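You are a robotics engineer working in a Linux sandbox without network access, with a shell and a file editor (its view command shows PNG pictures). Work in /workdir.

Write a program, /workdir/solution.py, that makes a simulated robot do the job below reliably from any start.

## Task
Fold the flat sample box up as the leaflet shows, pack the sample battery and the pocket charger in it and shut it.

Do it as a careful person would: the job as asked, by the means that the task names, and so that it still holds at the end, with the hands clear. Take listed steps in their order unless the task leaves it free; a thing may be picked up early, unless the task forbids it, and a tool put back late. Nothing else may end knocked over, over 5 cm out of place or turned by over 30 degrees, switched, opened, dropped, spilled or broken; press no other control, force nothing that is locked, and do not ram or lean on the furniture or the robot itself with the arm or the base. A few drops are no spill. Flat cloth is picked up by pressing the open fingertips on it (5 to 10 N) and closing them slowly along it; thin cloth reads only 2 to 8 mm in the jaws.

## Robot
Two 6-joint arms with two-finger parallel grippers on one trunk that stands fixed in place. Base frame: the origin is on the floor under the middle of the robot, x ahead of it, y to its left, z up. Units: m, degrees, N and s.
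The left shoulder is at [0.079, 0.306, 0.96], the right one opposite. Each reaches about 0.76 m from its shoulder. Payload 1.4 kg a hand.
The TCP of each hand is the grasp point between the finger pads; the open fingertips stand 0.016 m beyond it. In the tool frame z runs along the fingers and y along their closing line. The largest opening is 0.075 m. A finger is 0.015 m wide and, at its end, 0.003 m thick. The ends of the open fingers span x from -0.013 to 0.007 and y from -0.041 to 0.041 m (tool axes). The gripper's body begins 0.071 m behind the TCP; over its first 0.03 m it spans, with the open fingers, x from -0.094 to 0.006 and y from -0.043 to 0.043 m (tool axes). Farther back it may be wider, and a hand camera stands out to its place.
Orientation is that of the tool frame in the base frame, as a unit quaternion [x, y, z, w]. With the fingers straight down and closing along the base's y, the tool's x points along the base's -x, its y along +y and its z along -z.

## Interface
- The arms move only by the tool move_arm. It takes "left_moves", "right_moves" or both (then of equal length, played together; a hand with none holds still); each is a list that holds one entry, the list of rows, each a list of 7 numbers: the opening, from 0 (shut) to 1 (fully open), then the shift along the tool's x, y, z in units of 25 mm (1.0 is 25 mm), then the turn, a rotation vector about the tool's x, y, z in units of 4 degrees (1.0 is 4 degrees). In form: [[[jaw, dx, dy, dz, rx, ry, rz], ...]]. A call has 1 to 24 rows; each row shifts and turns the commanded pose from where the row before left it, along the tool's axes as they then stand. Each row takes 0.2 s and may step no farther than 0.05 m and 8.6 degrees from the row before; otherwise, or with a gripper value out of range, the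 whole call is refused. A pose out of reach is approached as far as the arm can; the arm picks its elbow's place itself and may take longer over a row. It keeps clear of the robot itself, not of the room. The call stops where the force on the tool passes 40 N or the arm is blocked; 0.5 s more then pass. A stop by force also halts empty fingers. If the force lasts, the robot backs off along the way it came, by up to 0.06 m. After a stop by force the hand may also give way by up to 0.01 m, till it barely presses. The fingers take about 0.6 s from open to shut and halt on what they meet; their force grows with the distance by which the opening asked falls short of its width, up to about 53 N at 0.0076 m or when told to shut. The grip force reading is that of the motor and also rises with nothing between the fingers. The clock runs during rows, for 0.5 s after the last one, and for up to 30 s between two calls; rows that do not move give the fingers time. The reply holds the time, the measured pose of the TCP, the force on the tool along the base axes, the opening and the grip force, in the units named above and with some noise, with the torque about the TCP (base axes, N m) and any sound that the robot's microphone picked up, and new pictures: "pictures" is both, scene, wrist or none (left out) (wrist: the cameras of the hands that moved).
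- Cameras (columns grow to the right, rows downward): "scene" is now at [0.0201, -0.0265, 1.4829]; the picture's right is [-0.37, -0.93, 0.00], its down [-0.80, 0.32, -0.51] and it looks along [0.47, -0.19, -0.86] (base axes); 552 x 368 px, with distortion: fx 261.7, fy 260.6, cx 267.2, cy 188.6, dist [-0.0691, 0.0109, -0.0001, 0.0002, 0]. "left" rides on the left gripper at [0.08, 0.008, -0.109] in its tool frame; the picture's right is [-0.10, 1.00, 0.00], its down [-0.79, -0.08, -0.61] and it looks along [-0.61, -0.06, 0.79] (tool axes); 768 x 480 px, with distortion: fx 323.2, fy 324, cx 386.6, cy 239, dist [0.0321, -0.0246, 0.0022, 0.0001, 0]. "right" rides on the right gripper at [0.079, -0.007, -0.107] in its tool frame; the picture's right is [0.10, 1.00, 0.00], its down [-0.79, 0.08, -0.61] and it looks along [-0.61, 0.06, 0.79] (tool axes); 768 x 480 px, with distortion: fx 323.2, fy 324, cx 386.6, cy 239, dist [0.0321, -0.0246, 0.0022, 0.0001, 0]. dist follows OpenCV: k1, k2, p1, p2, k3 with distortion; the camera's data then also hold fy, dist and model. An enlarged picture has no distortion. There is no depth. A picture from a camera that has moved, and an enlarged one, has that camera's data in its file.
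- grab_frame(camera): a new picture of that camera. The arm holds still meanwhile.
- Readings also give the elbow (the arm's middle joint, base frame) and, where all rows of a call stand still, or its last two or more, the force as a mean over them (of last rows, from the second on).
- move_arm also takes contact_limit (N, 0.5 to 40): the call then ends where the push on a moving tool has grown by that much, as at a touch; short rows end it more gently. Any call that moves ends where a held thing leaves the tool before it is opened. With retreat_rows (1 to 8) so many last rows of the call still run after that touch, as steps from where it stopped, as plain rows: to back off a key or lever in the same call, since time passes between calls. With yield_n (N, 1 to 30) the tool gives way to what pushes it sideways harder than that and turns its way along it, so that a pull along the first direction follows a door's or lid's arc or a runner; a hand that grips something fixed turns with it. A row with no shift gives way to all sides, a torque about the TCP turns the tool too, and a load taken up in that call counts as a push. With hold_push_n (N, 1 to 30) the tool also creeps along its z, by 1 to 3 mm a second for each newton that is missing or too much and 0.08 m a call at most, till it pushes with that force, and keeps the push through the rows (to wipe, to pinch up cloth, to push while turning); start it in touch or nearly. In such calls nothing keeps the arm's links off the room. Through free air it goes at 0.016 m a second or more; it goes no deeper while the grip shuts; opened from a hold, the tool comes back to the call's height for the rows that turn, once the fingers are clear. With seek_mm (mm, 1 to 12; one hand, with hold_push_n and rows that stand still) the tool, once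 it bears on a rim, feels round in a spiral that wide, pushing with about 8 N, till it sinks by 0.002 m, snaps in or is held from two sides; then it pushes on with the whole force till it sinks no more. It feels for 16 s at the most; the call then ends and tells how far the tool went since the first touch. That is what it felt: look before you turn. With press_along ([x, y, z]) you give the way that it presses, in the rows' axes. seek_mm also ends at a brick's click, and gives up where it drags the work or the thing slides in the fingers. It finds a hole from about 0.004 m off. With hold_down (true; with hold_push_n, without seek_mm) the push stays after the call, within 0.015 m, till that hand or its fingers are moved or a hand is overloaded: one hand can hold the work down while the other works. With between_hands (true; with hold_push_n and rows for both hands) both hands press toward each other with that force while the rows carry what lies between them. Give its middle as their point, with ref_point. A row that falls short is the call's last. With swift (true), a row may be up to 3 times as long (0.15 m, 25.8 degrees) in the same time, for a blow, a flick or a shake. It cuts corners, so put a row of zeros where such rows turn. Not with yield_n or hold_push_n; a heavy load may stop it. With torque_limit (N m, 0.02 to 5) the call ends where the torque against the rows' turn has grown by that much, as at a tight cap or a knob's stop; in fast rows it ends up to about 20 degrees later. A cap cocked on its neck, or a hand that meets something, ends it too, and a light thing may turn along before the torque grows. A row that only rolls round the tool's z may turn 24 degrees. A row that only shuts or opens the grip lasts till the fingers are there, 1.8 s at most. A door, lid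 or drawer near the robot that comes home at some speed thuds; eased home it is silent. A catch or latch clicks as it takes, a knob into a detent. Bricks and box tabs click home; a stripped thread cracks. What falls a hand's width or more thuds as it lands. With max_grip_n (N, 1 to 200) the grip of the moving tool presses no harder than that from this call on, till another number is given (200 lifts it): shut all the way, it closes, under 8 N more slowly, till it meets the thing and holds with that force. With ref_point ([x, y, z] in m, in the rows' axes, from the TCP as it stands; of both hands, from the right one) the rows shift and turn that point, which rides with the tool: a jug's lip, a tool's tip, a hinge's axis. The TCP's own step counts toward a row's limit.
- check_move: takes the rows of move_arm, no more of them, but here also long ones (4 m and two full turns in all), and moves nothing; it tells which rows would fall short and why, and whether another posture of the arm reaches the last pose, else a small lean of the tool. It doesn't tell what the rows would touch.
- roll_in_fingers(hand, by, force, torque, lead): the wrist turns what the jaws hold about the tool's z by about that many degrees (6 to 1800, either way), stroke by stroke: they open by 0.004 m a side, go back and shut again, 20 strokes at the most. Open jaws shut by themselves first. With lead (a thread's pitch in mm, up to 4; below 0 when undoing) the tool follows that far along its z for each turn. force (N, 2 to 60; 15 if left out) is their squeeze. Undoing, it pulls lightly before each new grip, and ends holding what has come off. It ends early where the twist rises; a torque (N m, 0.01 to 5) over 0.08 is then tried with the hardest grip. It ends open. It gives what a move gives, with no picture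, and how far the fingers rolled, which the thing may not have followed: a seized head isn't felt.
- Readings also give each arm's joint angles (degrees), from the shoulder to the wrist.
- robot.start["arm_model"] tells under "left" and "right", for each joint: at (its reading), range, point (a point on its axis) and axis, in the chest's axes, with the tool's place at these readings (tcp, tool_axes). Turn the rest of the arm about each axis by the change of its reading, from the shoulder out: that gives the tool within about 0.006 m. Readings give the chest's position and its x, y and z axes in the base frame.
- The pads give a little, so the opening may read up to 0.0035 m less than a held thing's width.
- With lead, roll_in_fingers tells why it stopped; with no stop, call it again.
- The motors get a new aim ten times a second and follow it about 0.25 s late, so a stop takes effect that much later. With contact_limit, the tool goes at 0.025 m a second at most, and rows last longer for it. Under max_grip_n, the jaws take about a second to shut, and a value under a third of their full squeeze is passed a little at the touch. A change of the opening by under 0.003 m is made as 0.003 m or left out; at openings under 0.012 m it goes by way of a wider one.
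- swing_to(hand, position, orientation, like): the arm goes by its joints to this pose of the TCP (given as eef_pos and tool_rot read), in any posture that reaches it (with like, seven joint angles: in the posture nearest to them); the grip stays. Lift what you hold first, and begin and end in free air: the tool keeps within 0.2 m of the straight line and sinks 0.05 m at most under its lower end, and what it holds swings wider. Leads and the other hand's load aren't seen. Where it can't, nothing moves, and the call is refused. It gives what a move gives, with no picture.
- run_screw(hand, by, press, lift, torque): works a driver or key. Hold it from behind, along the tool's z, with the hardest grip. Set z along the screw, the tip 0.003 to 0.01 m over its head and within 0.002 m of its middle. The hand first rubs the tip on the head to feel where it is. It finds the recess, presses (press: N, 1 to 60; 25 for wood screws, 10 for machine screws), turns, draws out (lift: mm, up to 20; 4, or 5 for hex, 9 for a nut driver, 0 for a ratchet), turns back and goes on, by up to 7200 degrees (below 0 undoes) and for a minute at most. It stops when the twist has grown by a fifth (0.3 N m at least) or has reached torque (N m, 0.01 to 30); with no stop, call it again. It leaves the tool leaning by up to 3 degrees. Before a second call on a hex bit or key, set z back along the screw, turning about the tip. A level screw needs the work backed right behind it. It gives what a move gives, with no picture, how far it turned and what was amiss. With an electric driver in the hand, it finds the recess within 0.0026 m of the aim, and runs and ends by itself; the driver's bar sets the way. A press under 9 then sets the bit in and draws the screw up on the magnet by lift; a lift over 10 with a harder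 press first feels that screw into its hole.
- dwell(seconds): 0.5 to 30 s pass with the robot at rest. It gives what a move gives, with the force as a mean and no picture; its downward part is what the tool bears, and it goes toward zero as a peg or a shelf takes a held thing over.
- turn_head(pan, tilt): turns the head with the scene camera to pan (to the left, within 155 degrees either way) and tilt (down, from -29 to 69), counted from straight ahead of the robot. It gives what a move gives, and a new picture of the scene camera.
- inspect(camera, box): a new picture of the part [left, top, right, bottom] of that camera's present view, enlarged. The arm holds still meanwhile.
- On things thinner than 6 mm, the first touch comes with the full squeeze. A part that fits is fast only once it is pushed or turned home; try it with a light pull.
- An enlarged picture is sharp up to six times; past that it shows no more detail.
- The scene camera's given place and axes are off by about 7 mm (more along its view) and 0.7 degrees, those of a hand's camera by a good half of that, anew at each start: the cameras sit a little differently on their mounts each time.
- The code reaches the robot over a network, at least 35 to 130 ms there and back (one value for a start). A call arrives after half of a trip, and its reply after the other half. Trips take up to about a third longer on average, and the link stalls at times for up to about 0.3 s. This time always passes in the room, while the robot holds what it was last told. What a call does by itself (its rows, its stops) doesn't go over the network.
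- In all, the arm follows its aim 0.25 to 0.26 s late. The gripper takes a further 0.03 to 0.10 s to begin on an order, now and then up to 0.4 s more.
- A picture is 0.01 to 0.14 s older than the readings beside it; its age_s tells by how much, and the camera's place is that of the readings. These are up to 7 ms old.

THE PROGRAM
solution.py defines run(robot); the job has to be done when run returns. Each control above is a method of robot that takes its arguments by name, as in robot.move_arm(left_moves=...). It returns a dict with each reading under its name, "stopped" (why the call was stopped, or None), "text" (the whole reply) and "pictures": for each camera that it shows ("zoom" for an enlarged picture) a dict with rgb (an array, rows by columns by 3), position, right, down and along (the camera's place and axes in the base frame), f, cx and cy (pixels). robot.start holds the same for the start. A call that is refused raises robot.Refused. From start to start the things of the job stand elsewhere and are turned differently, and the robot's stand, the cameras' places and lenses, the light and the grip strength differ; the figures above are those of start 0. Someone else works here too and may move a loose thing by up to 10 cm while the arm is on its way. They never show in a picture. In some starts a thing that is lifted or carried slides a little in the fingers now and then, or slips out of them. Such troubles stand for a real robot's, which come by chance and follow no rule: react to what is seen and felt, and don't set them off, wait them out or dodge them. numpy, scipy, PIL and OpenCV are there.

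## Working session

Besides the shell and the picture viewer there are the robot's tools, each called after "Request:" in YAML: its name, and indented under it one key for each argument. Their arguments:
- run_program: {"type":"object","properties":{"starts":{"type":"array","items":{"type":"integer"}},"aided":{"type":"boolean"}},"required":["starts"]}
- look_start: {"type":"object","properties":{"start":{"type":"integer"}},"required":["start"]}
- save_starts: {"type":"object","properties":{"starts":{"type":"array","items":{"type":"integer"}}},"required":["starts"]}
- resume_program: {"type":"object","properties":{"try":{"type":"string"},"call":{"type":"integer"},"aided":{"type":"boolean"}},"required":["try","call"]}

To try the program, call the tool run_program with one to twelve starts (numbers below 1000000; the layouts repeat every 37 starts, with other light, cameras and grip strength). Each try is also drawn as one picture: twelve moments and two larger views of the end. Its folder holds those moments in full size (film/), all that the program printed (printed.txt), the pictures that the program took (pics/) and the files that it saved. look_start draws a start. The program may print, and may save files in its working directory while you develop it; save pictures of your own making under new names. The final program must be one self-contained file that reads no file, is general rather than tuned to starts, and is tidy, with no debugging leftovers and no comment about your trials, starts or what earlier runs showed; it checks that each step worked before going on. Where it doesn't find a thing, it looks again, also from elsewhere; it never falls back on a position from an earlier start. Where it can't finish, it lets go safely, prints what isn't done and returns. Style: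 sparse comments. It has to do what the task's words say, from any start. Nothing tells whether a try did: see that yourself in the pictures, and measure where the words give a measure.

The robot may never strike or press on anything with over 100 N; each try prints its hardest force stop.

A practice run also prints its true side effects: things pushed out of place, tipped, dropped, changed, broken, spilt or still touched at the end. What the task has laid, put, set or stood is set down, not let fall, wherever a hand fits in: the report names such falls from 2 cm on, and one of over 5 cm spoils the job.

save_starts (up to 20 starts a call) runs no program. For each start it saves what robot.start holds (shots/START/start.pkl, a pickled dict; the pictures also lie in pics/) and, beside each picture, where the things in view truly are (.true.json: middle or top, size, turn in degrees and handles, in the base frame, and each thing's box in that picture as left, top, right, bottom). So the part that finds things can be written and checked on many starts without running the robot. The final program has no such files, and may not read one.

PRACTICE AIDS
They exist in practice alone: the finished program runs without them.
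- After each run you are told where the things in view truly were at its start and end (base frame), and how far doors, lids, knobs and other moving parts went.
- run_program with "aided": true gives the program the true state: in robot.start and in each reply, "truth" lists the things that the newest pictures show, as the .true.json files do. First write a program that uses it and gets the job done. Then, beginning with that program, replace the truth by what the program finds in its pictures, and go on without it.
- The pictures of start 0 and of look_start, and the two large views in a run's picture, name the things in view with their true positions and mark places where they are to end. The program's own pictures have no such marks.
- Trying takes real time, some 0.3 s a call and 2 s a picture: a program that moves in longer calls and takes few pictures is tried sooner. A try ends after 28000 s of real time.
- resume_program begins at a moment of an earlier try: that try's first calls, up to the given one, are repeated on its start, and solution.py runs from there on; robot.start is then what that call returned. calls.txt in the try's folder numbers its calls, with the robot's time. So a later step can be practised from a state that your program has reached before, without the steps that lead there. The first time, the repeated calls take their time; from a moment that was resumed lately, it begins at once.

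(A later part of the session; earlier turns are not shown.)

```bash
cd /workdir && cat dev/core.py
```

```text
import numpy as np
import cv2
from scipy.ndimage import map_coordinates
from scipy.spatial.transform import Rotation as Rot
np.set_printoptions(precision=4,suppress=True,linewidth=200)
X,Y,Z=np.eye(3)
TABLE=0.74
DOWN=np.diag([-1.,1,-1])
KP=np.array([80,80,80,10,10,10.])
TIP=np.array([0,0,0.016])
HANDS=('left','right')
def vec(*a): return np.array(a,float)
def unit(v): return np.asarray(v,float)/np.linalg.norm(v)
def expm(v): return cv2.Rodrigues(np.asarray(v,float))[0]
def logm(R): return Rot.from_matrix(R).as_rotvec()
def rot(axis,deg): return expm(unit(axis)*np.radians(deg))
def sc(a): return np.sin(np.radians(a)),np.cos(np.radians(a))
def tool(az,tilt=0,roll=0): return rot(Z,az)@rot(Y,-tilt)@DOWN@rot(Z,roll)
def cross(a,b):
    a,b=np.asarray(a),np.asarray(b)
    return np.stack([a[...,1]*b[...,2]-a[...,2]*b[...,1],a[...,2]*b[...,0]-a[...,0]*b[...,2],a[...,0]*b[...,1]-a[...,1]*b[...,0]],-1)
def project(pic,P):
    d=np.asarray(P,float)-pic['position']; z=np.maximum(d@pic['along'],1e-3); x=d@pic['right']/z; y=d@pic['down']/z
    k1,k2,p1,p2,k3=pic.get('dist',[0]*5); r=x*x+y*y; k=1+k1*r+k2*r*r+k3*r**3
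    return np.stack([pic['cx']+pic['f']*(x*k+2*p1*x*y+p2*(r+2*x*x)),pic['cy']+pic.get('fy',pic['f'])*(y*k+p1*(r+2*y*y)+2*p2*x*y)],-1)
class Arm:
    IDX=[0,1,3,4,5,6]
    def __init__(s,start,name):
        m=start['arm_model'][name]; i=s.IDX; s.name=name; s.side=1 if name=='left' else -1
        chest=vec(0,0,0.96)
        s.at=np.radians(np.array(m['at'])[i]); s.axis=np.array([unit(a) for a in np.array(m['axis'])[i]])
        s.point=np.array(m['point'])[i]+chest; s.lim=np.radians(np.array(m['range'])[i])
        s.tcp=np.array(m['tcp'])+chest; s.R0=Rot.from_matrix(np.array(m['tool_axes']).T).as_matrix()
        s.err=np.zeros(9); s.cov=np.diag([.012,.012,.012,.04,.04,.015,.008,.008,.005])**2; s.eye=np.zeros(3)
        s.read(start); s.cmd=(s.p,s.R); s.jaw=min(1,s.width/0.075); s.aim=s.q
    def read(s,r):
        s.p=np.array(r[s.name+'_eef_pos']); s.R=Rot.from_quat(r[s.name+'_tool_rot']).as_matrix(); s.width=r[s.name+'_grip_width']
        s.q=s.ik(s.p,s.R,np.radians(np.array(r[s.name+'_joint angles'])[s.IDX]))[0]
    def fk(s,q):
        R=np.eye(3);t=np.zeros(3);pts=np.empty((6,3));ax=np.empty((6,3))
        for k in range(6):
            pts[k]=R@s.point[k]+t;ax[k]=R@s.axis[k]
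            R=R@expm(s.axis[k]*(q[k]-s.at[k])); t=pts[k]-R@s.point[k]
        return R@s.tcp+t,R@s.R0,pts,ax
    def ik(s,p,R,q,it=40):
        for _ in range(it):
            a,S,pts,ax=s.fk(q); e=np.r_[p-a,0.2*logm(R@S.T)]
            if e@e<1e-9: break
            J=np.r_[cross(ax,a-pts).T,0.2*ax.T]
            d=np.linalg.solve(J.T@J+1e-5*np.eye(6),J.T@e)
            q=np.clip(q+d*min(1,0.4/np.abs(d).max()),s.lim[:,0],s.lim[:,1])
        return q,np.linalg.norm(e)
    def real(s,q=None):
        p,R,pts,ax=s.fk((s.q if q is None else q)+s.err[:6])
        return p+R@TIP+s.err[6:],R
    def solve(s,tip,R,seed=None):
        if seed is None:
            az=np.arctan2(tip[1]-0.3*s.side,tip[0]-0.06); seed=np.r_[az,np.radians([50,70,50,90,0])]
        q,e=s.ik(tip-R@TIP-s.err[6:],R,seed)
        return q-s.err[:6],e
    def jac(s,q,at):
        a,S,pts,ax=s.fk(q+s.err[:6]); return np.r_[cross(ax,a+S@(TIP+at)-pts).T,ax.T]
    def felt(s,at=(0,0,0)):
        qc=s.ik(*s.cmd,s.q)[0]; w=1/vec(1,1,1,.12,.12,.12)
        return np.linalg.lstsq(s.jac(s.q,at)[:3].T*w[:,None],KP*(qc-s.q)*w,rcond=None)[0]
    def learn(s,tip,R,C):
        p,S=s.real(); H=np.c_[s.jac(s.q,np.zeros(3)),np.eye(6)[:,:3]]; e=np.r_[tip-p,logm(R@S.T)]
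        G=s.cov@H.T@np.linalg.inv(H@s.cov@H.T+C+np.diag([.001]*3+[.007]*3)**2)
        s.err=s.err+G@e; s.cov=s.cov-G@H@s.cov
        return e
class P:
    def __init__(s,point,R,jaw=None,force=(0,0,0),at=(0,0,0)):
        s.at=np.asarray(at,float); s.tip=np.asarray(point,float)-R@s.at; s.R=R; s.jaw=jaw; s.force=np.asarray(force,float)
class Stop(Exception): pass
class Rig:
    def __init__(s,robot):
        s.robot=robot; s.last=robot.start; s.arm={h:Arm(robot.start,h) for h in HANDS}; s.things=np.zeros((1,3))
    def take(s,r):
        s.last=r
        for a in s.arm.values(): a.read(r)
        return r
    def rows(s,a,way,step,turn):
        p,R=a.cmd; out=[]
        for w in way:
            if isinstance(w,P):
                a.aim,e=a.solve(w.tip,w.R,a.aim)
                if e>0.002: print('UNREACHABLE',a.name,e)
                q=a.aim+a.jac(a.aim,w.at)[:3].T@w.force/KP; jaw=w.jaw
            else: q,jaw=w; a.aim=q
            if jaw is not None: a.jaw=jaw
            t,S,_,_=a.fk(q); rv=logm(R.T@S)
            n=max(1,int(np.ceil(max(np.linalg.norm(t-p)/step,np.degrees(np.linalg.norm(rv))/turn)-1e-9)))
            for i in range(n):
                out.append([a.jaw,*(R.T@(t-p)/n/0.025),*(np.degrees(rv)/n/4)]); R=R@expm(rv/n)
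            p,R=t,S
        a.cmd=(p,R)
        return out
    def go(s,left=None,right=None,step=0.04,turn=8,pictures=None,**kw):
        rows={h:s.rows(s.arm[h],w if isinstance(w,list) else [w],step,turn) for h,w in zip(HANDS,(left,right)) if w}
        n=max(map(len,rows.values()))
        for h in rows: rows[h]+=[[s.arm[h].jaw,0,0,0,0,0,0]]*(n-len(rows[h]))
        for i in range(0,n,24):
            a={h+'_moves':[[[float(v) for v in x] for x in r[i:i+24]]] for h,r in rows.items()}
            if pictures and i+24>=n: a['pictures']=pictures
            r=s.take(s.robot.move_arm(**a,**kw)); bad=False
            for h in rows:
                short=[k for k in r if k.startswith(h+' hand')]
                if short or r['stopped']:
                    print('STOP',h,r['stopped'],[(k,r[k]) for k in short]); a=s.arm[h]; a.cmd=(a.p,a.R); a.aim=a.q; bad=True
            if bad: raise Stop
        return s.last
    def room(s,a,q,w,other):
        A=balls(a,q,w); hand=A[:56]
        d=np.sqrt(np.maximum((hand[:,None,:3]**2).sum(2)+(s.things**2).sum(1)-2*hand[:,:3]@s.things.T,0)).min(1)-hand[:,3]
        return min(gap(A,other)-0.008,trunk_gap(A),(A[:-4,2]-A[:-4,3]).min()-TABLE+0.005,d.min()+0.005)
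    def route(s,a,q1,w,other):
        q0=a.aim; rng=np.random.default_rng(0); ends=[(a.real(q)[0],s.room(a,q,w,other)) for q in (q0,q1)]
        def shifted(q,d):
            p,R=a.real(q); return a.solve(p+d,R,q)[0]
        def slack(path,floor):
            worst=1
            for qa,qb in zip(path,path[1:]):
                for u in np.linspace(0,1,int(np.abs(qb-qa)@[.5,.5,.4,.25,.2,.1]/0.025)+3)[1:-1]:
                    q=qa+(qb-qa)*u; p=a.real(q)[0]
                    worst=min(worst,s.room(a,q,w,other)-min([0.025]+[c-0.002+0.15*np.linalg.norm(p-e) for e,c in ends]))
                    if worst<floor: return worst
            return worst
        def options():
            yield [q0,q1]
            for up in (0.04,0.08,0.13,0.2):
                yield [q0,shifted((q0+q1)/2,Z*up),q1]
                yield [q0,shifted(q0,Z*up),shifted(q1,Z*up),q1]
            for _ in range(150):
                d=lambda:rng.normal(size=3)*0.04+vec(0,0.04*a.side,0.06); via=[shifted(q0,d()),shifted(q1,d())]
                if rng.random()<0.6: via.insert(1,np.clip(shifted((via[0]+via[1])/2,d())+rng.normal(size=6)*0.15,*a.lim.T))
                yield [q0,*via,q1]
        best=(-1,None)
        for path in options():
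            c=slack(path,best[0])
            if c>best[0]: best=(c,path)
            if c>=0: break
        if best[0]<0: print('TIGHT ROUTE',a.name,best[0])
        return [qa+(qb-qa)*u for qa,qb in zip(best[1],best[1][1:]) for u in np.linspace(0,1,int(np.abs(qb-qa).max()/0.12)+2)[1:]]
    def travel(s,pictures=None,**goals):
        for h,w in goals.items():
            a=s.arm[h]; b=s.arm[HANDS[h=='left']]; q,e=a.solve(w.tip,w.R); jaw=a.jaw if w.jaw is None else w.jaw
            if e>0.002: print('UNREACHABLE',h,e)
            s.go(**{h:[(q,jaw) for q in s.route(a,q,max(jaw,a.jaw)*0.075,balls(b,b.aim,b.jaw*0.075))]},step=0.048,turn=8.5,pictures=pictures)
        return s.last
FINGER=np.array([[0,1,-5,4],[-5,3,-15,6],[2,4,-28,5],[-20,4,-28,6],[0,8,-50,8],[-20,8,-50,9],[-40,8,-52,7],[-3,13,-75,11],[-30,13,-75,13],[-57,13,-75,13],[-84,13,-78,10]])/1e3
GUARD=np.array([[-9,22,-6,4],[-61,8,-30,3]])/1e3
PALM=np.array([[x,23,z,18] for x in (-74,-44,-14) for z in (-107,-135)]+[[-96,24,-77,5],[-7,40,-93,5],[-75,48,-93,4],[-45,4,-169,29],[-92,11,-128,4],[-26,18,-147,10],[30,0,-140,9],[50,8,-135,8],[88,3,-137,19]])/1e3
WRIST=np.array([[4,30,12,30],[14,41,-13,16],[1,11,-3,29],[-13,38,-12,20]])/1e3
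LINK=np.array([[-17,-3,2,49],[-80,12,-78,20],[-66,-6,-62,39],[-11,15,-9,35],[19,0,6,47],[-74,0,-39,33]])/1e3
FOREARM=np.array([[-47,0,21,39],[-104,0,25,38],[-150,0,23,42],[-196,0,21,55]])/1e3
def balls(a,q,w=0.0):
    p,R,pts,ax=a.fk(q); t=p+R@TIP; f=unit(pts[3]-pts[2]); M=R*[1,-1,1]
    frame=lambda y,z:np.c_[cross(y,z),y,z]
    parts=((FINGER,t+R[:,1]*w/2,R),(FINGER,t-R[:,1]*w/2,M),(PALM,t,R),(PALM,t,M),(WRIST,pts[4],frame(ax[4],ax[5])),(LINK,pts[3],frame(ax[3],ax[4])),(FOREARM,pts[3],frame(ax[3],cross(f,ax[3]))),(GUARD,t+R[:,1]*w/2,R),(GUARD,t-R[:,1]*w/2,M))
    return np.concatenate([np.c_[o+b[:,:3]@S.T,b[:,3]] for b,o,S in parts])
def gap(A,B): return (np.linalg.norm(A[:,None,:3]-B[None,:,:3],axis=2)-A[:,3:]-B[:,3]).min()
def trunk_gap(B):
    dx=B[:,0]-0.166;dz=B[:,2]-0.868
    return (np.hypot(np.maximum(dx,0),np.maximum(dz,0))+np.minimum(np.maximum(dx,dz),0)-B[:,3]).min()
def table_gap(B): return (B[22:-4,2]-TABLE-B[22:-4,3]).min()
```

```bash
cd /workdir && cat dev/box.py dev/aid.py dev/steps.py dev/e13.py; cat mk
```

```text
HINGE={'front':('base',(0,-.0665),-Y),'top':('front',(0,-.1247),-Y),'inner':('top',(0,-.1316),-Y),
       'back':('base',(0,.0665),Y),'lid':('back',(0,.1244),Y),'flap':('lid',(0,.2475),Y)}
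SHAPE={'base':[(.0865,-.0665),(.0865,.0665)],'front':[(.088,-.1247),(.088,-.0665)],'top':[(.0865,-.1316),(.0865,-.1247)],
       'inner':[(.0812,-.1892),(.0837,-.1316)],'back':[(.0863,.0665),(.0863,.1244)],'lid':[(.0824,.1244),(.0824,.2475)],
       'flap':[(.0768,.2475),(.0654,.2978)]}
SHAPE={k:np.array(v+[(-x,y) for x,y in v[::-1]]) for k,v in SHAPE.items()}
for k,sx in (('+',1),('-',-1)):
    HINGE.update({'side'+k:('base',(.0865*sx,0),X*sx),'fear'+k:('side'+k,(.116*sx,-.0633),-Y),'bear'+k:('side'+k,(.116*sx,.0633),Y),'wing'+k:('lid',(.082*sx,.186),X*sx)})
    ear=np.array([(.090,.0633),(.1428,.0633),(.1428,.104),(.133,.124),(.090,.124)])
    for n,p in (('side',[(.0865,-.0633),(.1445,-.0633),(.1445,.0633),(.0865,.0633)]),('bear',ear),('fear',(ear*[1,-1])[::-1]),
                ('wing',[(.0824,.132),(.0915,.1335),(.103,.142),(.1155,.158),(.131,.185),(.131,.222),(.0824,.241)])):
        SHAPE[n+k]=(np.array(p)*[sx,1])[::sx]
class Box:
    def __init__(s,O,B,**ang): s.O=np.array(O,float); s.B=B; s.ang={k:0. for k in HINGE}; s.ang.update(ang)
    def bent(s,ang): return Box(s.O,s.B,**{**s.ang,**ang})
    def frame(s,n):
        if n=='base': return s.B,s.O+s.B[:,2]*0.0015
        parent,p,d=HINGE[n]; R,t=s.frame(parent); p=vec(*p,0); S=R@rot(cross(d,Z),s.ang[n])
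        return S,t+R@p-S@p
    def at(s,n,x,y,z=0):
        R,t=s.frame(n); return t+R@vec(x,y,z)
    def clearance(s,Bl,names=None):
        out={}
        for n in names or SHAPE:
            R,t=s.frame(n); p=(Bl[:,:3]-t)@R; a=SHAPE[n]; e=np.roll(a,-1,0)-a; d=p[:,None,:2]-a
            u=np.clip((d*e).sum(2)/(e*e).sum(1),0,1); r=np.linalg.norm(d-u[...,None]*e,axis=2).min(1)
            r[(e[:,0]*d[...,1]-e[:,1]*d[...,0]>0).all(1)]=0
            out[n]=(np.hypot(r,np.maximum(np.abs(p[:,2])-0.0015,0))-Bl[:,3]).min()
        return out
    def cloud(s):
        return np.concatenate([GRID[n]@R.T+t for n in SHAPE for R,t in [s.frame(n)]])
def grid(poly,step=0.016):
    lo,hi=poly.min(0),poly.max(0); n=((hi-lo)/step).astype(int)+2
    pts=[(x,y,0) for x in np.linspace(lo[0],hi[0],n[0]) for y in np.linspace(lo[1],hi[1],n[1]) if cv2.pointPolygonTest(poly.astype(np.float32),(x,y),True)>-0.003]
    return np.array(pts)
GRID={n:grid(p) for n,p in SHAPE.items()}
HALF=[(0,-.1892),(.032,-.1892),(.034,-.1924),(.062,-.1924),(.064,-.1892),(.0812,-.1892),(.0837,-.1316),(.088,-.1265),(.090,-.124),(.133,-.124),(.1428,-.104),(.1428,-.0643),(.1445,-.0643),(.1445,.0643),(.1428,.0643),(.1428,.104),(.133,.124),(.090,.124),(.0863,.1256),(.0824,.132),(.0915,.1335),(.103,.142),(.1155,.158),(.131,.185),(.131,.222),(.0824,.241),(.0824,.2487),(.0768,.2487),(.0654,.2978),(0,.2978)]
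OUT=np.array(HALF+[(-x,y) for x,y in HALF[-2:0:-1]])
def samples(poly,step=0.004,trim=0.003):
    P=[];N=[]
    for a,b in zip(poly,np.roll(poly,-1,0)):
        L=np.linalg.norm(b-a)
        if L<0.009: continue
        t=(b-a)/L
        for u in np.linspace(trim,L-trim,max(2,int(L/step))): P.append(a+t*u);N.append([t[1],-t[0]])
    return np.array(P),np.array(N)
P2,N2=samples(OUT)
P3=np.c_[P2,0*P2[:,0]+0.003];N3=np.c_[N2,0*N2[:,0]]
def moved(pic,x):
    R=Rot.from_rotvec(x[3:]).as_matrix(); q=dict(pic)
    q['position']=np.array(pic['position'])+x[:3]
    for k in ('right','down','along'): q[k]=R@pic[k]
    return q
def fitcam(pic,O,B,draw=None):
    im=pic['rgb'].astype(np.float32); c=cv2.GaussianBlur(im[...,0]-im[...,2],(0,0),0.7); g=im.mean(2)
    W=O+P3@B.T; Nw=N3@B.T; H,Wd=c.shape
    for reach in (45,30,20,12,8,5,4,3,3):
        d=W-pic['position']; z=d@pic['along']
        uv=project(pic,W); n=project(pic,W+0.001*Nw)-uv; t=project(pic,W+0.001*np.cross(Z,Nw))-uv
        t/=np.linalg.norm(t,axis=1)[:,None]; m=np.c_[t[:,1],-t[:,0]]; m*=np.sign((m*n).sum(1))[:,None]
        ok=(z>0.03)&(np.hypot(d@pic['right'],d@pic['down'])<1.5*z)&(uv[:,0]>4)&(uv[:,0]<Wd-5)&(uv[:,1]>4)&(uv[:,1]<H-5)
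        s=np.arange(-reach-2,reach+2.01,0.5); Q=uv[ok,None]+m[ok,None]*s[:,None]
        pr=map_coordinates(c,[Q[...,1],Q[...,0]],order=1,mode='nearest'); gr=map_coordinates(g,[Q[...,1],Q[...,0]],order=1,mode='nearest')
        e=pr[:,:-4]-pr[:,4:]; k=np.clip(np.argmax(e*(1-0.3*np.abs(s[2:-2])/reach),1),1,e.shape[1]-2); i=np.arange(len(k))
        a,b,cc=e[i,k-1],e[i,k],e[i,k+1]; off=s[2:-2][k]+0.25*np.clip((a-cc)/np.minimum(a-2*b+cc,-1e-6),-2,2)
        far=map_coordinates(g,(uv[ok]+m[ok]*(off+7)[:,None]).T[::-1],order=1,mode='nearest')
        good=(b>18)&(far>90)
        facing=(Nw[ok]*d[ok]).sum(1)<0
        J=np.stack([((project(moved(pic,np.eye(6)[j]*1e-4),W[ok])-uv[ok])*m[ok]).sum(1)/1e-4 for j in range(6)],1)
        x=np.zeros(6)
        for _ in range(6):
            r=off-J@x; w=good*np.where(facing,0.3,1)/(1+(r/(reach/4))**2)**2
            A=J.T@(J*w[:,None])+np.diag([1,1,1,.04,.04,.04])*(reach*40)**2
            x=np.linalg.solve(A,J.T@(w*off))
        pic=moved(pic,x)
    inl=good&(np.abs(r)<1.5)
    if draw:
        o=pic['rgb'][...,::-1].copy()
        for p,k in zip(project(pic,W[ok]),inl): cv2.circle(o,(int(round(p[0])),int(round(p[1]))),1,(0,200,0) if k else (0,0,255),-1)
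        cv2.imwrite(draw,o)
    A=J.T@(J*w[:,None])
    return pic,inl.sum(),good.sum(),np.std(r[inl]),A

def arr(pic): return {k:(np.array(v) if isinstance(v,(list,tuple)) else v) for k,v in pic.items()}
def axes(pic): return np.c_[pic['right'],pic['down'],pic['along']]
def ray(pic,uv):
    K=np.array([[pic['f'],0,pic['cx']],[0,pic.get('fy',pic['f']),pic['cy']],[0,0,1.]])
    n=cv2.undistortPoints(np.asarray(uv,float).reshape(-1,1,2),K,np.array(pic.get('dist',[0.]*5),float)).reshape(-1,2)
    return np.c_[n,np.ones(len(n))]@axes(pic).T
def apexes(pic,a,S,w):
    out=[]
    g=pic['rgb'].astype(np.float32).max(2)
    for sy in (-1,1):
        u,v=project(pic,a+S@[0.003,sy*(w/2+0.0015),0.016]).round().astype(int)
        win=cv2.resize(cv2.GaussianBlur(g[v-40:v+50,u-40:u+40],(0,0),0.6),None,fx=4,fy=4,interpolation=cv2.INTER_CUBIC)
        lo,hi=np.percentile(win[-40:],12),np.percentile(win[:120],40)
        if hi<lo+50: return None
        n,lab,st,_=cv2.connectedComponentsWithStats((win<(lo+hi)/2).astype(np.uint8))
        k=np.bincount(lab[-1],minlength=n)[1:].argmax()+1; y,x=np.nonzero(lab==k); top=y<y.min()+14
        if y.min()<10 or not 100<top.sum()<450: return None
        out.append([(x[top].mean()+0.5)/4-0.5+u-40,(y[top].mean()+0.5)/4-0.5+v-40])
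    return np.array(out)
def tipseen(r,h):
    pic=arr(r['pictures'][h]); a=np.array(r[h+'_eef_pos']);S=Rot.from_quat(r[h+'_tool_rot']).as_matrix(); w=r[h+'_grip_width']
    uv=apexes(pic,a,S,w)
    if uv is None: return None
    d=ray(pic,uv)@S; c=np.array([0.08,0.008 if h=='left' else -0.008,-0.109])
    t=np.linalg.lstsq(np.c_[-d[0],d[1]],[0,w+0.003,0],rcond=None)[0]
    t=t.mean()*0+1/np.linalg.norm(d,axis=1)*np.linalg.norm([0.003-c[0],0,0.016-c[2]])/np.linalg.norm((d/np.linalg.norm(d,axis=1)[:,None])[:,[0,2]],axis=1)
    P=d*t[:,None]; s=(w+0.003)/(P[1,1]-P[0,1])
    return c+s*P.mean(0),(P[1]-P[0])*s

def boxpose(r):
    for t in r['truth']:
        if t['name']=='flat sample box':
            O=np.array(t['centre']);O[2]=0.74; return O,rot(Z,t['yaw'])
def tell(r,tag=''):
    out=[]
    for t in r.get('truth',[]):
        n=t['name'].replace('flat sample box','').strip()
        if n=='': out.insert(0,f"box {t['centre']} yaw {t['yaw']} tilt {t.get('tilt')}")
        elif 'now' in t and abs(t['now'])>0.4: out.append(f"{n}={t['now']}")
    print('  T',tag,'; '.join(out))
def measure(g,h,O,B):
    a=g.arm[h]; pic=arr(g.last['pictures'][h]); p,R=a.real(); D=R@a.R.T
    guess=dict(pic); guess['position']=p-R@(TIP+a.eye)+D@(pic['position']-a.p)
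    for k in ('right','down','along'): guess[k]=D@pic[k]
    q,n,good,sd,A=fitcam(guess,O,B); E=axes(q)@axes(guess).T
    tip=q['position']+E@(p-guess['position']); M=np.eye(6); M[:3,3:]=-np.cross(tip-q['position'],np.eye(3)).T
    return tip,E@R,M@np.linalg.inv(A+1e-3*np.eye(6))@M.T*0.16,n,good
def park(g,h): return P([0.33,0.31*g.arm[h].side,0.97],tool(-70*g.arm[h].side,10),0)
def calibrate(g,O,B):
    for h in HANDS:
        a=g.arm[h]; sg=a.side; shots=[]
        for d,az,tilt in (((-0.05,0.14,0.07),-30,0),((-0.08,0.04,0.06),-75,30),((0.06,0.03,0.07),-60,15)):
            g.go(**{h:g.swing(h,P(vec(O[0]+d[0],O[1]+0.04+sg*d[1],TABLE+d[2]),tool(sg*az,tilt),1))},pictures='wrist',step=0.045)
            t=tipseen(g.last,h)
            if t is not None: shots.append(t[0]-vec(.0059,-.0004,.0144)); a.eye=np.median(shots,0)
            tip,R,C,n,good=measure(g,h,O,B); e=a.learn(tip,R,C)
            print('cal',h,n,good,(e[:3]*1e3).round(1),np.degrees(e[3:]).round(1),(a.eye*1e3).round(1))
        g.go(**{h:g.swing(h,park(g,h))},step=0.045)
def begin(robot):
    g=Rig(robot); g.go(left=park(g,'left'),right=park(g,'right'),max_grip_n=15)
    O,B=boxpose(robot.turn_head(pan=0,tilt=60)); calibrate(g,O,B)
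    for h in HANDS: print('CAL',repr(h),':',(g.arm[h].err.round(5).tolist(),g.arm[h].eye.round(5).tolist()))
    return g,O,B
def state(g,h,O,B,tag='',at=(0,0,0)):
    a=g.arm[h]; p,R=a.real(); print(tag,h[0],'tip mm',((p+R@np.array(at)-O)@B*1e3).round(1),'F',(a.felt(at)@B).round(1),'w',a.width)
def snap(g,tag='',zoom=None):
    if zoom is None: r=g.robot.grab_frame(camera='scene')
    else: r=g.robot.inspect(camera='scene',box=zoom)
    tell(r,tag); return r
def check(g,L,Rr,tag=''):
    out=[];Bs=[]
    for h,w in zip(HANDS,(L,Rr)):
        a=g.arm[h]; q,e=a.solve(w.tip,w.R); b=balls(a,q,(w.jaw or 0)*0.075); Bs.append(b)
        out.append(f"{h[0]} e{e*1e3:.0f} q{np.degrees(q).round().astype(int)} trunk {trunk_gap(b)*1e3:.0f} tab {table_gap(b)*1e3:.0f}")
    print(tag,*out,'gap %.0f'%(gap(*Bs)*1e3))
class Fake:
    def __init__(s,k=17):
        import pickle; s.start=pickle.load(open(f'/workdir/shots/{k}/start.pkl','rb'))
CAL={11:{'left' : ([0.01869, 0.0062, -0.00123, 0.00591, 0.0675, 0.041, 0.0027, 0.00044, 0.00134], [0.00257, 0.00194, 0.00338]),'right' : ([-0.00386, 0.02506, -0.0131, 0.0785, 0.00256, 0.04954, 0.01434, -0.00312, 0.00259], [-0.00108, -0.00271, 0.00658])}}
LOG=[]
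def logged(g):
    import pickle; take=g.take
    def t(r):
        take(r); LOG.append((r['t'],{h:{k:getattr(a,k) for k in ('cmd','aim','jaw','err','eye','cov')} for h,a in g.arm.items()},getattr(g,'box',None) and vars(g.box)))
        pickle.dump(LOG,open('rig.pkl','wb')); return r
    g.take=t; return g
def resume(robot,run):
    import pickle,glob
    g=logged(Rig(robot)); t,st,b=[x for x in pickle.load(open(glob.glob(f'/workdir/runs/{run:03d}_*/rig.pkl')[0],'rb')) if x[0]<=robot.start['t']+0.3][-1]
    for h in HANDS: vars(g.arm[h]).update(st[h])
    return g,see(g,b and Box(b['O'],b['B'],**b['ang']),'resumed')
def drag(g,h,p,R,d,press=8):
    a=g.arm[h]; F=vec(0,0,-press)
    g.go(**{h:[P(p+Z*0.015,R,0),P(p,R),P(p,R,force=F),P(p,R,force=F)]},step=0.02)
    p=a.real()[0]; u=unit(d); f=0.45*press
    g.go(**{h:[P(p,R,force=F+u*f),P(p+d,R,force=F+u*f),P(p+d,R,force=F+u*f)]},step=0.008)
    print('dragged',a.real()[0]-p,a.felt())
    p=a.real()[0]; g.go(**{h:[P(p,R,force=F),P(p,R),P(p+Z*0.03,R)]})
def quick(robot,k):
    g=logged(Rig(robot))
    for h in HANDS: g.arm[h].err,g.arm[h].eye=map(np.array,CAL[k][h])
    g.travel(left=park(g,'left'),right=park(g,'right'))
    return (g,*boxpose(robot.turn_head(pan=0,tilt=60)))
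CAL[5]={'left' : ([0.01616, 0.00193, 0.00139, 0.05837, 0.05271, -0.05082, 0.01667, -0.00101, -0.00146], [-0.00067, 0.00159, 0.0007]),'right' : ([0.00549, 0.00595, 0.0016, 0.0173, -0.00784, 0.0251, 0.00736, -0.00255, 0.00187], [0.00093, 0.00045, 0.00018])}
def brief(g,h,O,B,tag='',at=(0,0,0)):
    a=g.arm[h]; p,R=a.real(); r=g.robot.grab_frame(camera='scene')
    s=' '.join(f"{t['name'][16:]}={t['now']}" for t in r['truth'] if abs(t.get('now',0))>1.5)
    b=[f"{t['centre']} {t['yaw']} {t['tilt']}" for t in r['truth'] if t['name']=='flat sample box']
    print(tag,((p+R@np.array(at)-O)@B*1e3).round(1),'F',(a.felt(at)@B).round(1),*b,s); return r
NAMES={'front wall':'front','wall top':'top','inner wall':'inner','back wall':'back','lid':'lid','lid flap':'flap'}
for k,n in (('-','left'),('+','right')): NAMES.update({n+' side':'side'+k,n+' front ear':'fear'+k,n+' back ear':'bear'+k,n+' lid wing':'wing'+k})
def see(g,box=None,tag=None):
    r=g.robot.grab_frame(camera='scene'); box=box.bent({}) if box else Box(vec(0,0,0),np.eye(3)); tilt='?'; seen=set()
    for t in r['truth']:
        n=t['name'][16:]
        if t['name']=='flat sample box': box.O=vec(*t['centre'][:2],TABLE); box.B=rot(Z,t['yaw']); tilt=t['tilt']
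        elif n in NAMES: box.ang[NAMES[n]]=t['now']; seen.add(NAMES[n])
    if tag is not None: print(tag,'|',box.O[:2].round(3),round(np.degrees(logm(box.B)[2])),tilt,' '.join(f'{k}{v:.0f}'+'?'*(k not in seen) for k,v in box.ang.items() if abs(v)>1.5))
    g.things=box.cloud(); g.box=box
    return box
def where(g,h,box,at):
    a=g.arm[h]; p,R=a.real(); return f"{((p+R@at-box.O)@box.B*1e3).round().astype(int)} F{(a.felt(at)@box.B).round(1)}"
def fold_side(g,box,sx,goal=119):
    O,B=box.O,box.B; u=B[:,0]*sx; h0=O+B@vec(0.0865*sx,-0.025,0.0015); a=g.arm['right']
    spot,T=((-0.058,-0.004),tool(0,28,90)) if sx>0 else ((0.002,0.032),tool(-115,27,-82))
    def hold(f,press=15,up=0): return P(O+B@vec(*spot,0.003+up),B@T,0,u*f-Z*press)
    def pad(point,corner,rock,yaw,F,ramp=6,jaw=1):
        R=rot(cross(u,Z),-ramp)@B@rot(Z,yaw*sx)@tool(90,rock)
        return P(point,R,jaw,F,vec(0.0075*corner,0.0375*jaw*np.sign(u@R[:,1]),0))
    def rim(th,r=0.058):
        s,c=sc(th); return h0+(u*c+Z*s)*r-(Z*c-u*s)*0.0015
    def push(th,M):
        s,c=sc(th); p=(rim(th)-min(9,5+th/12)*1e-3*(Z+0.15*u) if th<80 else rim(th,0.049))-0.013*B[:,1]
        F=-7*u+Z*np.clip((M/0.058-7*s)/c,-2,3.5) if th<50 else -u*M/0.058/s if th<80 else (Z*c-u*s)*M/0.049
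        return pad(p,1,min(35,22+th/4),-6,F,min(12,4+th/5),1 if th<70 else 0.4)
    out=rim(0)+u*0.008
    g.travel(left=hold(0,0,0.03),right=pad(out+Z*0.03,-1,10,9,0*u))
    w=pad(out,-1,-2,9,-3*Z)
    g.go(left=[hold(0,0,0.01),hold(0,0),hold(0),hold(0)],right=[pad(out+Z*0.012,-1,2,9,0*u),pad(out,-1,-2,9,0*u),w,w],step=0.025)
    w=pad(rim(0),-1,-2,9,-7*u-Z)
    g.go(left=[hold(2),hold(4)],right=[pad(rim(0),-1,-2,9,-3*u-2*Z),w,w],step=0.02); see(g,box,where(g,'right',box,w.at))
    F=3*Z-7*u; w=push(25,0.3)
    g.go(right=[pad(rim(5),-1,0,9,F),pad(rim(10),-1,25,9,F),pad(rim(12),-1,25,-9,F),w],step=0.01,turn=5)
    for th in (42,58,74,88,100,110,goal,goal):
        see(g,box,where(g,'right',box,w.at))
        p,R=a.real(); M=cross(p+R@w.at-h0,a.felt(w.at))@cross(u,Z); print('   M',round(M,2),'->',th)
        w=push(th,np.clip(M,0.15,0.45)); g.go(right=w,step=0.01,turn=5)
    see(g,box,where(g,'right',box,w.at))
    free=lambda th,up=0:pad(rim(th,0.049)-0.013*B[:,1]+Z*up,1,35,-6,0*u,12,0.4)
    g.go(left=[hold(2),hold(0),hold(0)],right=[free(goal-15),free(82)],step=0.015); box=see(g,box,'released')
    g.go(left=[hold(0,0),hold(0,0,0.09)],right=[free(82,0.06)])
    g.travel(right=park(g,'right'),left=park(g,'left'))
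    return see(g,box,'done')
def run(robot):
    g=logged(Rig(robot))
    for h in HANDS:
        a=g.arm[h]; a.err,a.eye=map(np.array,CAL[5][h]); w=park(g,h); a.aim=a.solve(w.tip,w.R)[0]; a.cmd=a.fk(a.aim)[:2]
    box=see(g,None,'start'); O,B=box.O,box.B; u=-B[:,0]; h0=O+B@vec(-0.0865,-0.035,0.0015)
    def hold(f,press=12,up=0): return P(O+B@vec(0.03,0.035,0.003+up),B@tool(-115,27,-82),0,u*f-Z*press)
    def w(th,F=0,up=0):
        s,c=sc(th); t=Z*c-u*s; R=rot(cross(u,Z),-15)@B@tool(90,35)
        return P(h0+(u*c+Z*s)*0.042-t*0.0015+Z*up,R,0,t*F-u*F*0.3,vec(0.0075,-0.003*np.sign(u@R[:,1]),0))
    def watch(tag):
        for d in (1,): robot.dwell(seconds=d); see(g,box,f'  {tag} +{d}')
    try:
        g.travel(left=hold(0,0,0.03),right=w(45,0,0.04)); g.go(left=[hold(0,0),hold(2)],right=w(45))
        for goal,wait,F in ((120,0,3),(120,0,3),(120,0,3),(120,10,3),(120,30,3),(120,120,3),(140,0,6),(140,30,6)):
            g.go(right=[w(th,F) for th in (70,90,105,goal)],step=0.015)
            for k in range(0,wait,30): robot.dwell(seconds=min(30,wait))
            see(g,box,f'{goal} {wait} '+where(g,'right',box,w(goal).at))
            g.go(right=[w(t) for t in range(120,40,-15)],step=0.015); watch(goal)
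        for k in range(3): robot.dwell(seconds=30); see(g,box,'later')
    except Stop: see(g,box,'stopped')
cd /workdir; cat dev/core.py dev/box.py dev/aid.py dev/steps.py dev/$1.py > solution.py
```

```bash
cd /workdir && cat dev/plan.py dev/dry.py dev/L.py dev/o9.py dev/o7.py; ls start0/pics shots/5 shots/5/* | head -40; tail -5 runs/027_start5/calls.txt
```

```text
from L import *
from scipy.optimize import differential_evolution,minimize
g=Rig(Fake(5))
def conf(h,w,seed=None):
    a=g.arm[h]; q,e=a.solve(w.tip,w.R,seed); qc=q+a.jac(q,w.at)[:3].T@w.force/KP; wd=(w.jaw or 0)*0.075
    p0,R0,_,_=a.fk(q); p1,R1,_,_=a.fk(qc); A,C=balls(a,q,wd),balls(a,qc,wd)
    return dict(q=q,e=e,A=A,C=C,off=np.linalg.norm(p1-p0),lim=np.degrees(min((np.minimum(q,qc)-a.lim[:,0]).min(),(a.lim[:,1]-np.maximum(q,qc)).min())),trunk=min(trunk_gap(A),trunk_gap(C)),table=table_gap(A),xmax=(A[:,0]+A[:,3])[A[:,2]-A[:,3]<1.02].max())
def line(c): return f"e{c['e']*1e3:.0f} q{np.degrees(c['q']).round().astype(int).tolist()} lim{c['lim']:.0f} off{c['off']*1e3:.0f} tr{c['trunk']*1e3:.0f} tab{c['table']*1e3:.0f} x{c['xmax']:.2f}"
def pair(l,r): return gap(l['A'],r['A']),gap(l['C'],r['C'])
def show(tag,L=None,R=None):
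    l=conf('left',L) if L else None; r=conf('right',R) if R else None
    print(tag,'L '+line(l) if l else '','R '+line(r) if r else '','gap %.0f %.0f'%tuple(np.array(pair(l,r))*1e3) if l and r else '')
def bad(c): return 50*c['e']+max(0,0.02-c['trunk'])*3+max(0,0.02-c['table'])*3+max(0,8-c['lim'])*0.005+max(0,c['off']-0.07)*2
def clear(box,c,skip=(),tips=False):
    A=c['A']; k=np.ones(len(A),bool); k[-4:]=False
    if not tips: k[[0,1,11,12]]=False
    d=box.clearance(A[k],[n for n in SHAPE if n not in skip]); n=min(d,key=d.get); return round(d[n],4),n
from plan import *
exec(open('/workdir/dev/steps.py').read())
class Dry(Rig):
    def __init__(s,k=5):
        super().__init__(Fake(k)); s.n=0; s.box=None; s.verbose=False
        for h in HANDS: a=s.arm[h]; w=park(s,h); a.aim=a.q=a.qc=a.solve(w.tip,w.R)[0]; a.cmd=a.fk(a.q)[:2]; a.jaw=0; a.p,a.R=a.cmd
    def go(s,left=None,right=None,step=0.04,turn=8,pictures=None,**kw):
        tr={}
        for h,way in zip(HANDS,(left,right)):
            a=s.arm[h]; T=[(a.aim,a.qc,a.jaw)]
            for w in ([] if not way else way if isinstance(way,list) else [way]):
                n=len(s.rows(a,[w],step,turn)); qc=a.ik(*a.cmd,a.aim)[0]; q0,c0,_=T[-1]
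                T+=[(q0+(a.aim-q0)*u,c0+(qc-c0)*u,a.jaw) for u in np.arange(1,n+1)/n]; a.qc=qc
            tr[h]=T; a.q=a.aim; a.p,a.R=a.fk(a.q)[:2]; a.width=a.jaw*0.075
        n=max(map(len,tr.values())); m=dict(gap=1,cgap=1,trunk=1,table=1,lim=999,off=0,xmax=0)
        for i in range(1,n):
            S=[]
            for h in HANDS:
                a=s.arm[h]; q,c,j=tr[h][min(i,len(tr[h])-1)]; A,C=balls(a,q,j*.075),balls(a,c,j*.075); S.append((A,C))
                if len(tr[h])>1:
                    m['trunk']=min(m['trunk'],trunk_gap(A),trunk_gap(C)); m['table']=min(m['table'],table_gap(A)); m['off']=max(m['off'],np.linalg.norm(a.fk(q)[0]-a.fk(c)[0]))
                    m['lim']=min(m['lim'],np.degrees(min((c-a.lim[:,0]).min(),(a.lim[:,1]-c).min()))/1e3); m['xmax']=max(m['xmax'],(A[:,0]+A[:,3])[A[:,2]-A[:,3]<1.02].max(initial=0))
            m['gap']=min(m['gap'],gap(S[0][0],S[1][0])); m['cgap']=min(m['cgap'],gap(S[0][1],S[1][1]))
        s.n+=1; warn=m['gap']<0.012 or m['cgap']<0.012 or m['trunk']<0.015 or m['table']<0.012 or m['lim']<0.003 or m['off']>0.08
        if warn or s.verbose: print('!' if warn else ' ',s.n,''.join(h[0] for h in HANDS if len(tr[h])>1),n-1,' '.join(f'{k}{v*1e3:.0f}' for k,v in m.items()))
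def see(g,box=None,tag=None): g.things=box.cloud(); return box
def where(*a): return ''
O=vec(0.386,-0.048,0.74);B=np.eye(3)
for f in ('core','box','aid'): exec(open(f'/workdir/dev/{f}.py').read())
from dry import *
import time;t=time.time()
g=Dry(); g.verbose=True; box=see(g,Box(O,B)); fold_side(g,box,1); g.verbose=False; box=see(g,box.bent({'side+':90})); fold_side(g,box,-1); print(time.time()-t)
from plan import *
O=vec(0.386,-0.048,0.74);B=np.eye(3)
box=Box(O,B,**{'side+':72,'side-':72})
def push(sx,ph,T):
    k='+' if sx>0 else '-'; b=box.bent({'fear'+k:ph}); n=b.frame('fear'+k)[0][:,2]
    return P(b.at('fear'+k,0.125*sx,-0.0633-0.047,-0.006),T,0,n*1.5)
for T in ((90,30,0),(80,25,0),(70,30,20)):
  paths={sx:[conf('right',push(sx,ph,tool(*T))) for ph in (-10,45,90,130,160)] for sx in (1,-1)}
  path=paths[1]+paths[-1]
  def hold(x): return P(O+B@vec(x[0],x[1],0.003),tool(x[2],x[3],x[4]),0,vec(0,0,-10))
  def cost(x):
    c=conf('left',hold(x)); return bad(c)-min(0.025,min(min(pair(c,r)) for r in path),clear(box,c,('base',))[0]+0.008)+0.1*abs(x[1])+0.1*c['off']
  r=differential_evolution(cost,[(-0.05,0.05),(-0.0,0.05),(-150,30),(0,50),(-180,180)],maxiter=20,popsize=10,seed=0,polish=False)
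  c=conf('left',hold(r.x)); print(T,r.x.round(3),line(c),[int(min(pair(c,p))*1e3) for p in path],clear(box,c,('base',)))
  for p in path[::2]: print('   ',line(p))
shots/5/start.pkl

shots/5:
pics
start.pkl

shots/5/pics:
000_left.json
000_left.png
000_left.true.json
000_right.json
000_right.png
000_right.true.json
000_scene.json
000_scene.png
000_scene.true.json

start0/pics:
000_left.json
000_left.png
000_right.json
000_right.png
000_scene.json
000_scene.png
66 74.0 s grab_frame
67 75.6 s move_arm
68 78.0 s move_arm
69 80.8 s move_arm
70 80.9 s grab_frame
```

View /workdir/start0/pics/000_scene.png

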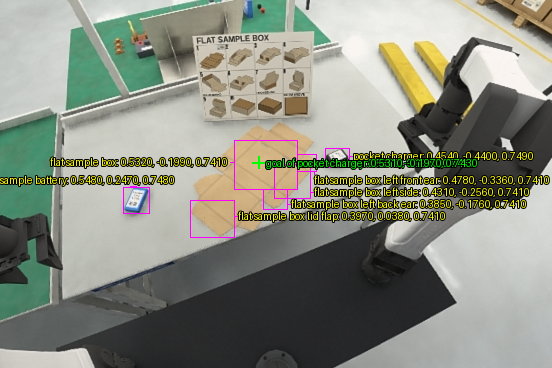

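```bash
cd /workdir && ls runs/002_start0/pics runs/004_start5/pics pics 2>/dev/null | head -60; cat shots/5/pics/000_scene.true.json | head -c 3000
```

```text
pics:
all.png
c00.png
c01.png
c02.png
c03.png
c04.png
c05.png
c06.png
c07.png
c08.png
c09.png
c10.png
c11.png
c12.png
c13.png
c14.png
c15.png
c16.png
c17.png
c18.png
c19.png
c20.png
c21.png
c22.png
c23.png
c24.png
c25.png
c26.png
c27.png
c63.png
c64.png
c65.png
c66.png
c67.png
c68.png
c69.png
c70.png
c71.png
c72.png
c73.png
c74.png
c75.png
c76.png
c77.png
c78.png
c79.png
c80.png
c81.png
c82.png
c83.png
c84.png
c85.png
c86.png
c87.png
c88.png
leaf.png
rect.png
s.png

{"time_s": 0.0, "things": [{"name": "flat sample box", "centre": [0.386, -0.048, 0.741], "size": [0.173, 0.133, 0.003], "yaw": 0.0, "tilt": 0, "foot_top_z": [0.74, 0.743], "box": [284, 152, 335, 211]}, {"name": "sample battery", "centre": [0.291, 0.3, 0.748], "size": [0.05, 0.085, 0.017], "yaw": 130.0, "tilt": 0, "foot_top_z": [0.74, 0.757], "box": [171, 176, 199, 209]}, {"name": "flat sample box inside", "top": [0.386, -0.047, 0.743], "size": [0.146, 0.096], "yaw": 0.0}, {"name": "pocket charger", "centre": [0.467, -0.303, 0.749], "size": [0.044, 0.068, 0.018], "yaw": -81.0, "tilt": 0, "foot_top_z": [0.74, 0.758], "box": [389, 155, 409, 178]}, {"name": "flat sample box left lid wing", "centre": [0.282, 0.141, 0.741], "handles": [[0.262, 0.155, 0.741]], "moves": "turns", "axis": [0.0, 1.0, 0.0], "pivot": [0.304, 0.138, 0.741], "now": 0.0, "shut_open": [90.0, 0.0], "box": [223, 195, 261, 214]}, {"name": "flat sample box lid", "centre": [0.386, 0.138, 0.741], "moves": "turns", "axis": [1.0, 0.0, 0.0], "pivot": [0.386, 0.076, 0.741], "now": -0.0, "shut_open": [90.0, 0.0], "box": [221, 146, 272, 200]}, {"name": "flat sample box left back ear", "centre":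 [0.27, 0.044, 0.741], "handles": [[0.282, 0.067, 0.741]], "moves": "turns", "axis": [1.0, 0.0, 0.0], "pivot": [0.27, 0.015, 0.741], "now": 0.0, "shut_open": [90.0, 0.0], "box": [261, 203, 285, 224]}, {"name": "flat sample box lid flap", "centre": [0.386, 0.224, 0.741], "handles": [[0.385, 0.241, 0.741]], "moves": "turns", "axis": [1.0, 0.0, 0.0], "pivot": [0.386, 0.199, 0.741], "now": -0.0, "shut_open": [90.0, 0.0], "box": [205, 147, 233, 192]}, {"name": "flat sample box back wall", "centre": [0.386, 0.047, 0.741], "moves": "turns", "axis": [1.0, 0.0, 0.0], "pivot": [0.386, 0.018, 0.741], "now": -0.0, "shut_open": [90.0, 0.0], "box": [263, 149, 291, 205]}, {"name": "flat sample box right lid wing", "centre": [0.489, 0.141, 0.741], "handles": [[0.51, 0.156, 0.741]], "moves": "turns", "axis": [0.0, -1.0, 0.0], "pivot": [0.468, 0.138, 0.741], "now": 0.0, "shut_open": [90.0, 0.0], "box": [235, 135, 270, 150]}, {"name": "flat sample box left side", "centre": [0.27, -0.049, 0.741], "moves": "turns", "axis": [0.0, 1.0, 0.0], "pivot": [0.299, -0.049, 0.741], "now": -0.0, "shut_open": [90.0, 0.0], "box": [282, 205, 331, 231]}, {"name": "flat sample box right back ear", "centre": [0.501, 0.044, 0.741], "handles": [[0.497, 0.067, 0.741]], "moves": "turns", "axis": [1.0, 0.0, 0.0], "pivot": [0.502, 0.015, 0.741], "now": 0.0, "shut_open": [90.0, 0.0], "box": [273, 136, 295, 151]}, {"name": "flat sample box right side", "centre": [0.502, -0.048, 0.741], "moves": "turns", "axis": [0.0, -1.0, 0.0], "pivot": [0.472, -0.048, 0.741], "now": -0.0, "shut_open": [90.0, 0.0], "box": [292, 137, 335, 158]}, {"name": "flat sample box left front ear", "centre": [0.271, -0.141, 0.741], "handles": [[0.282, -0.164, 0.741]], "moves": "turns", "axis": [-1.0, 0.0, 0.0], "pivot": [0.27, -0.112, 0.741],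 "now": -0.0, "shut_open": [90.0,
```

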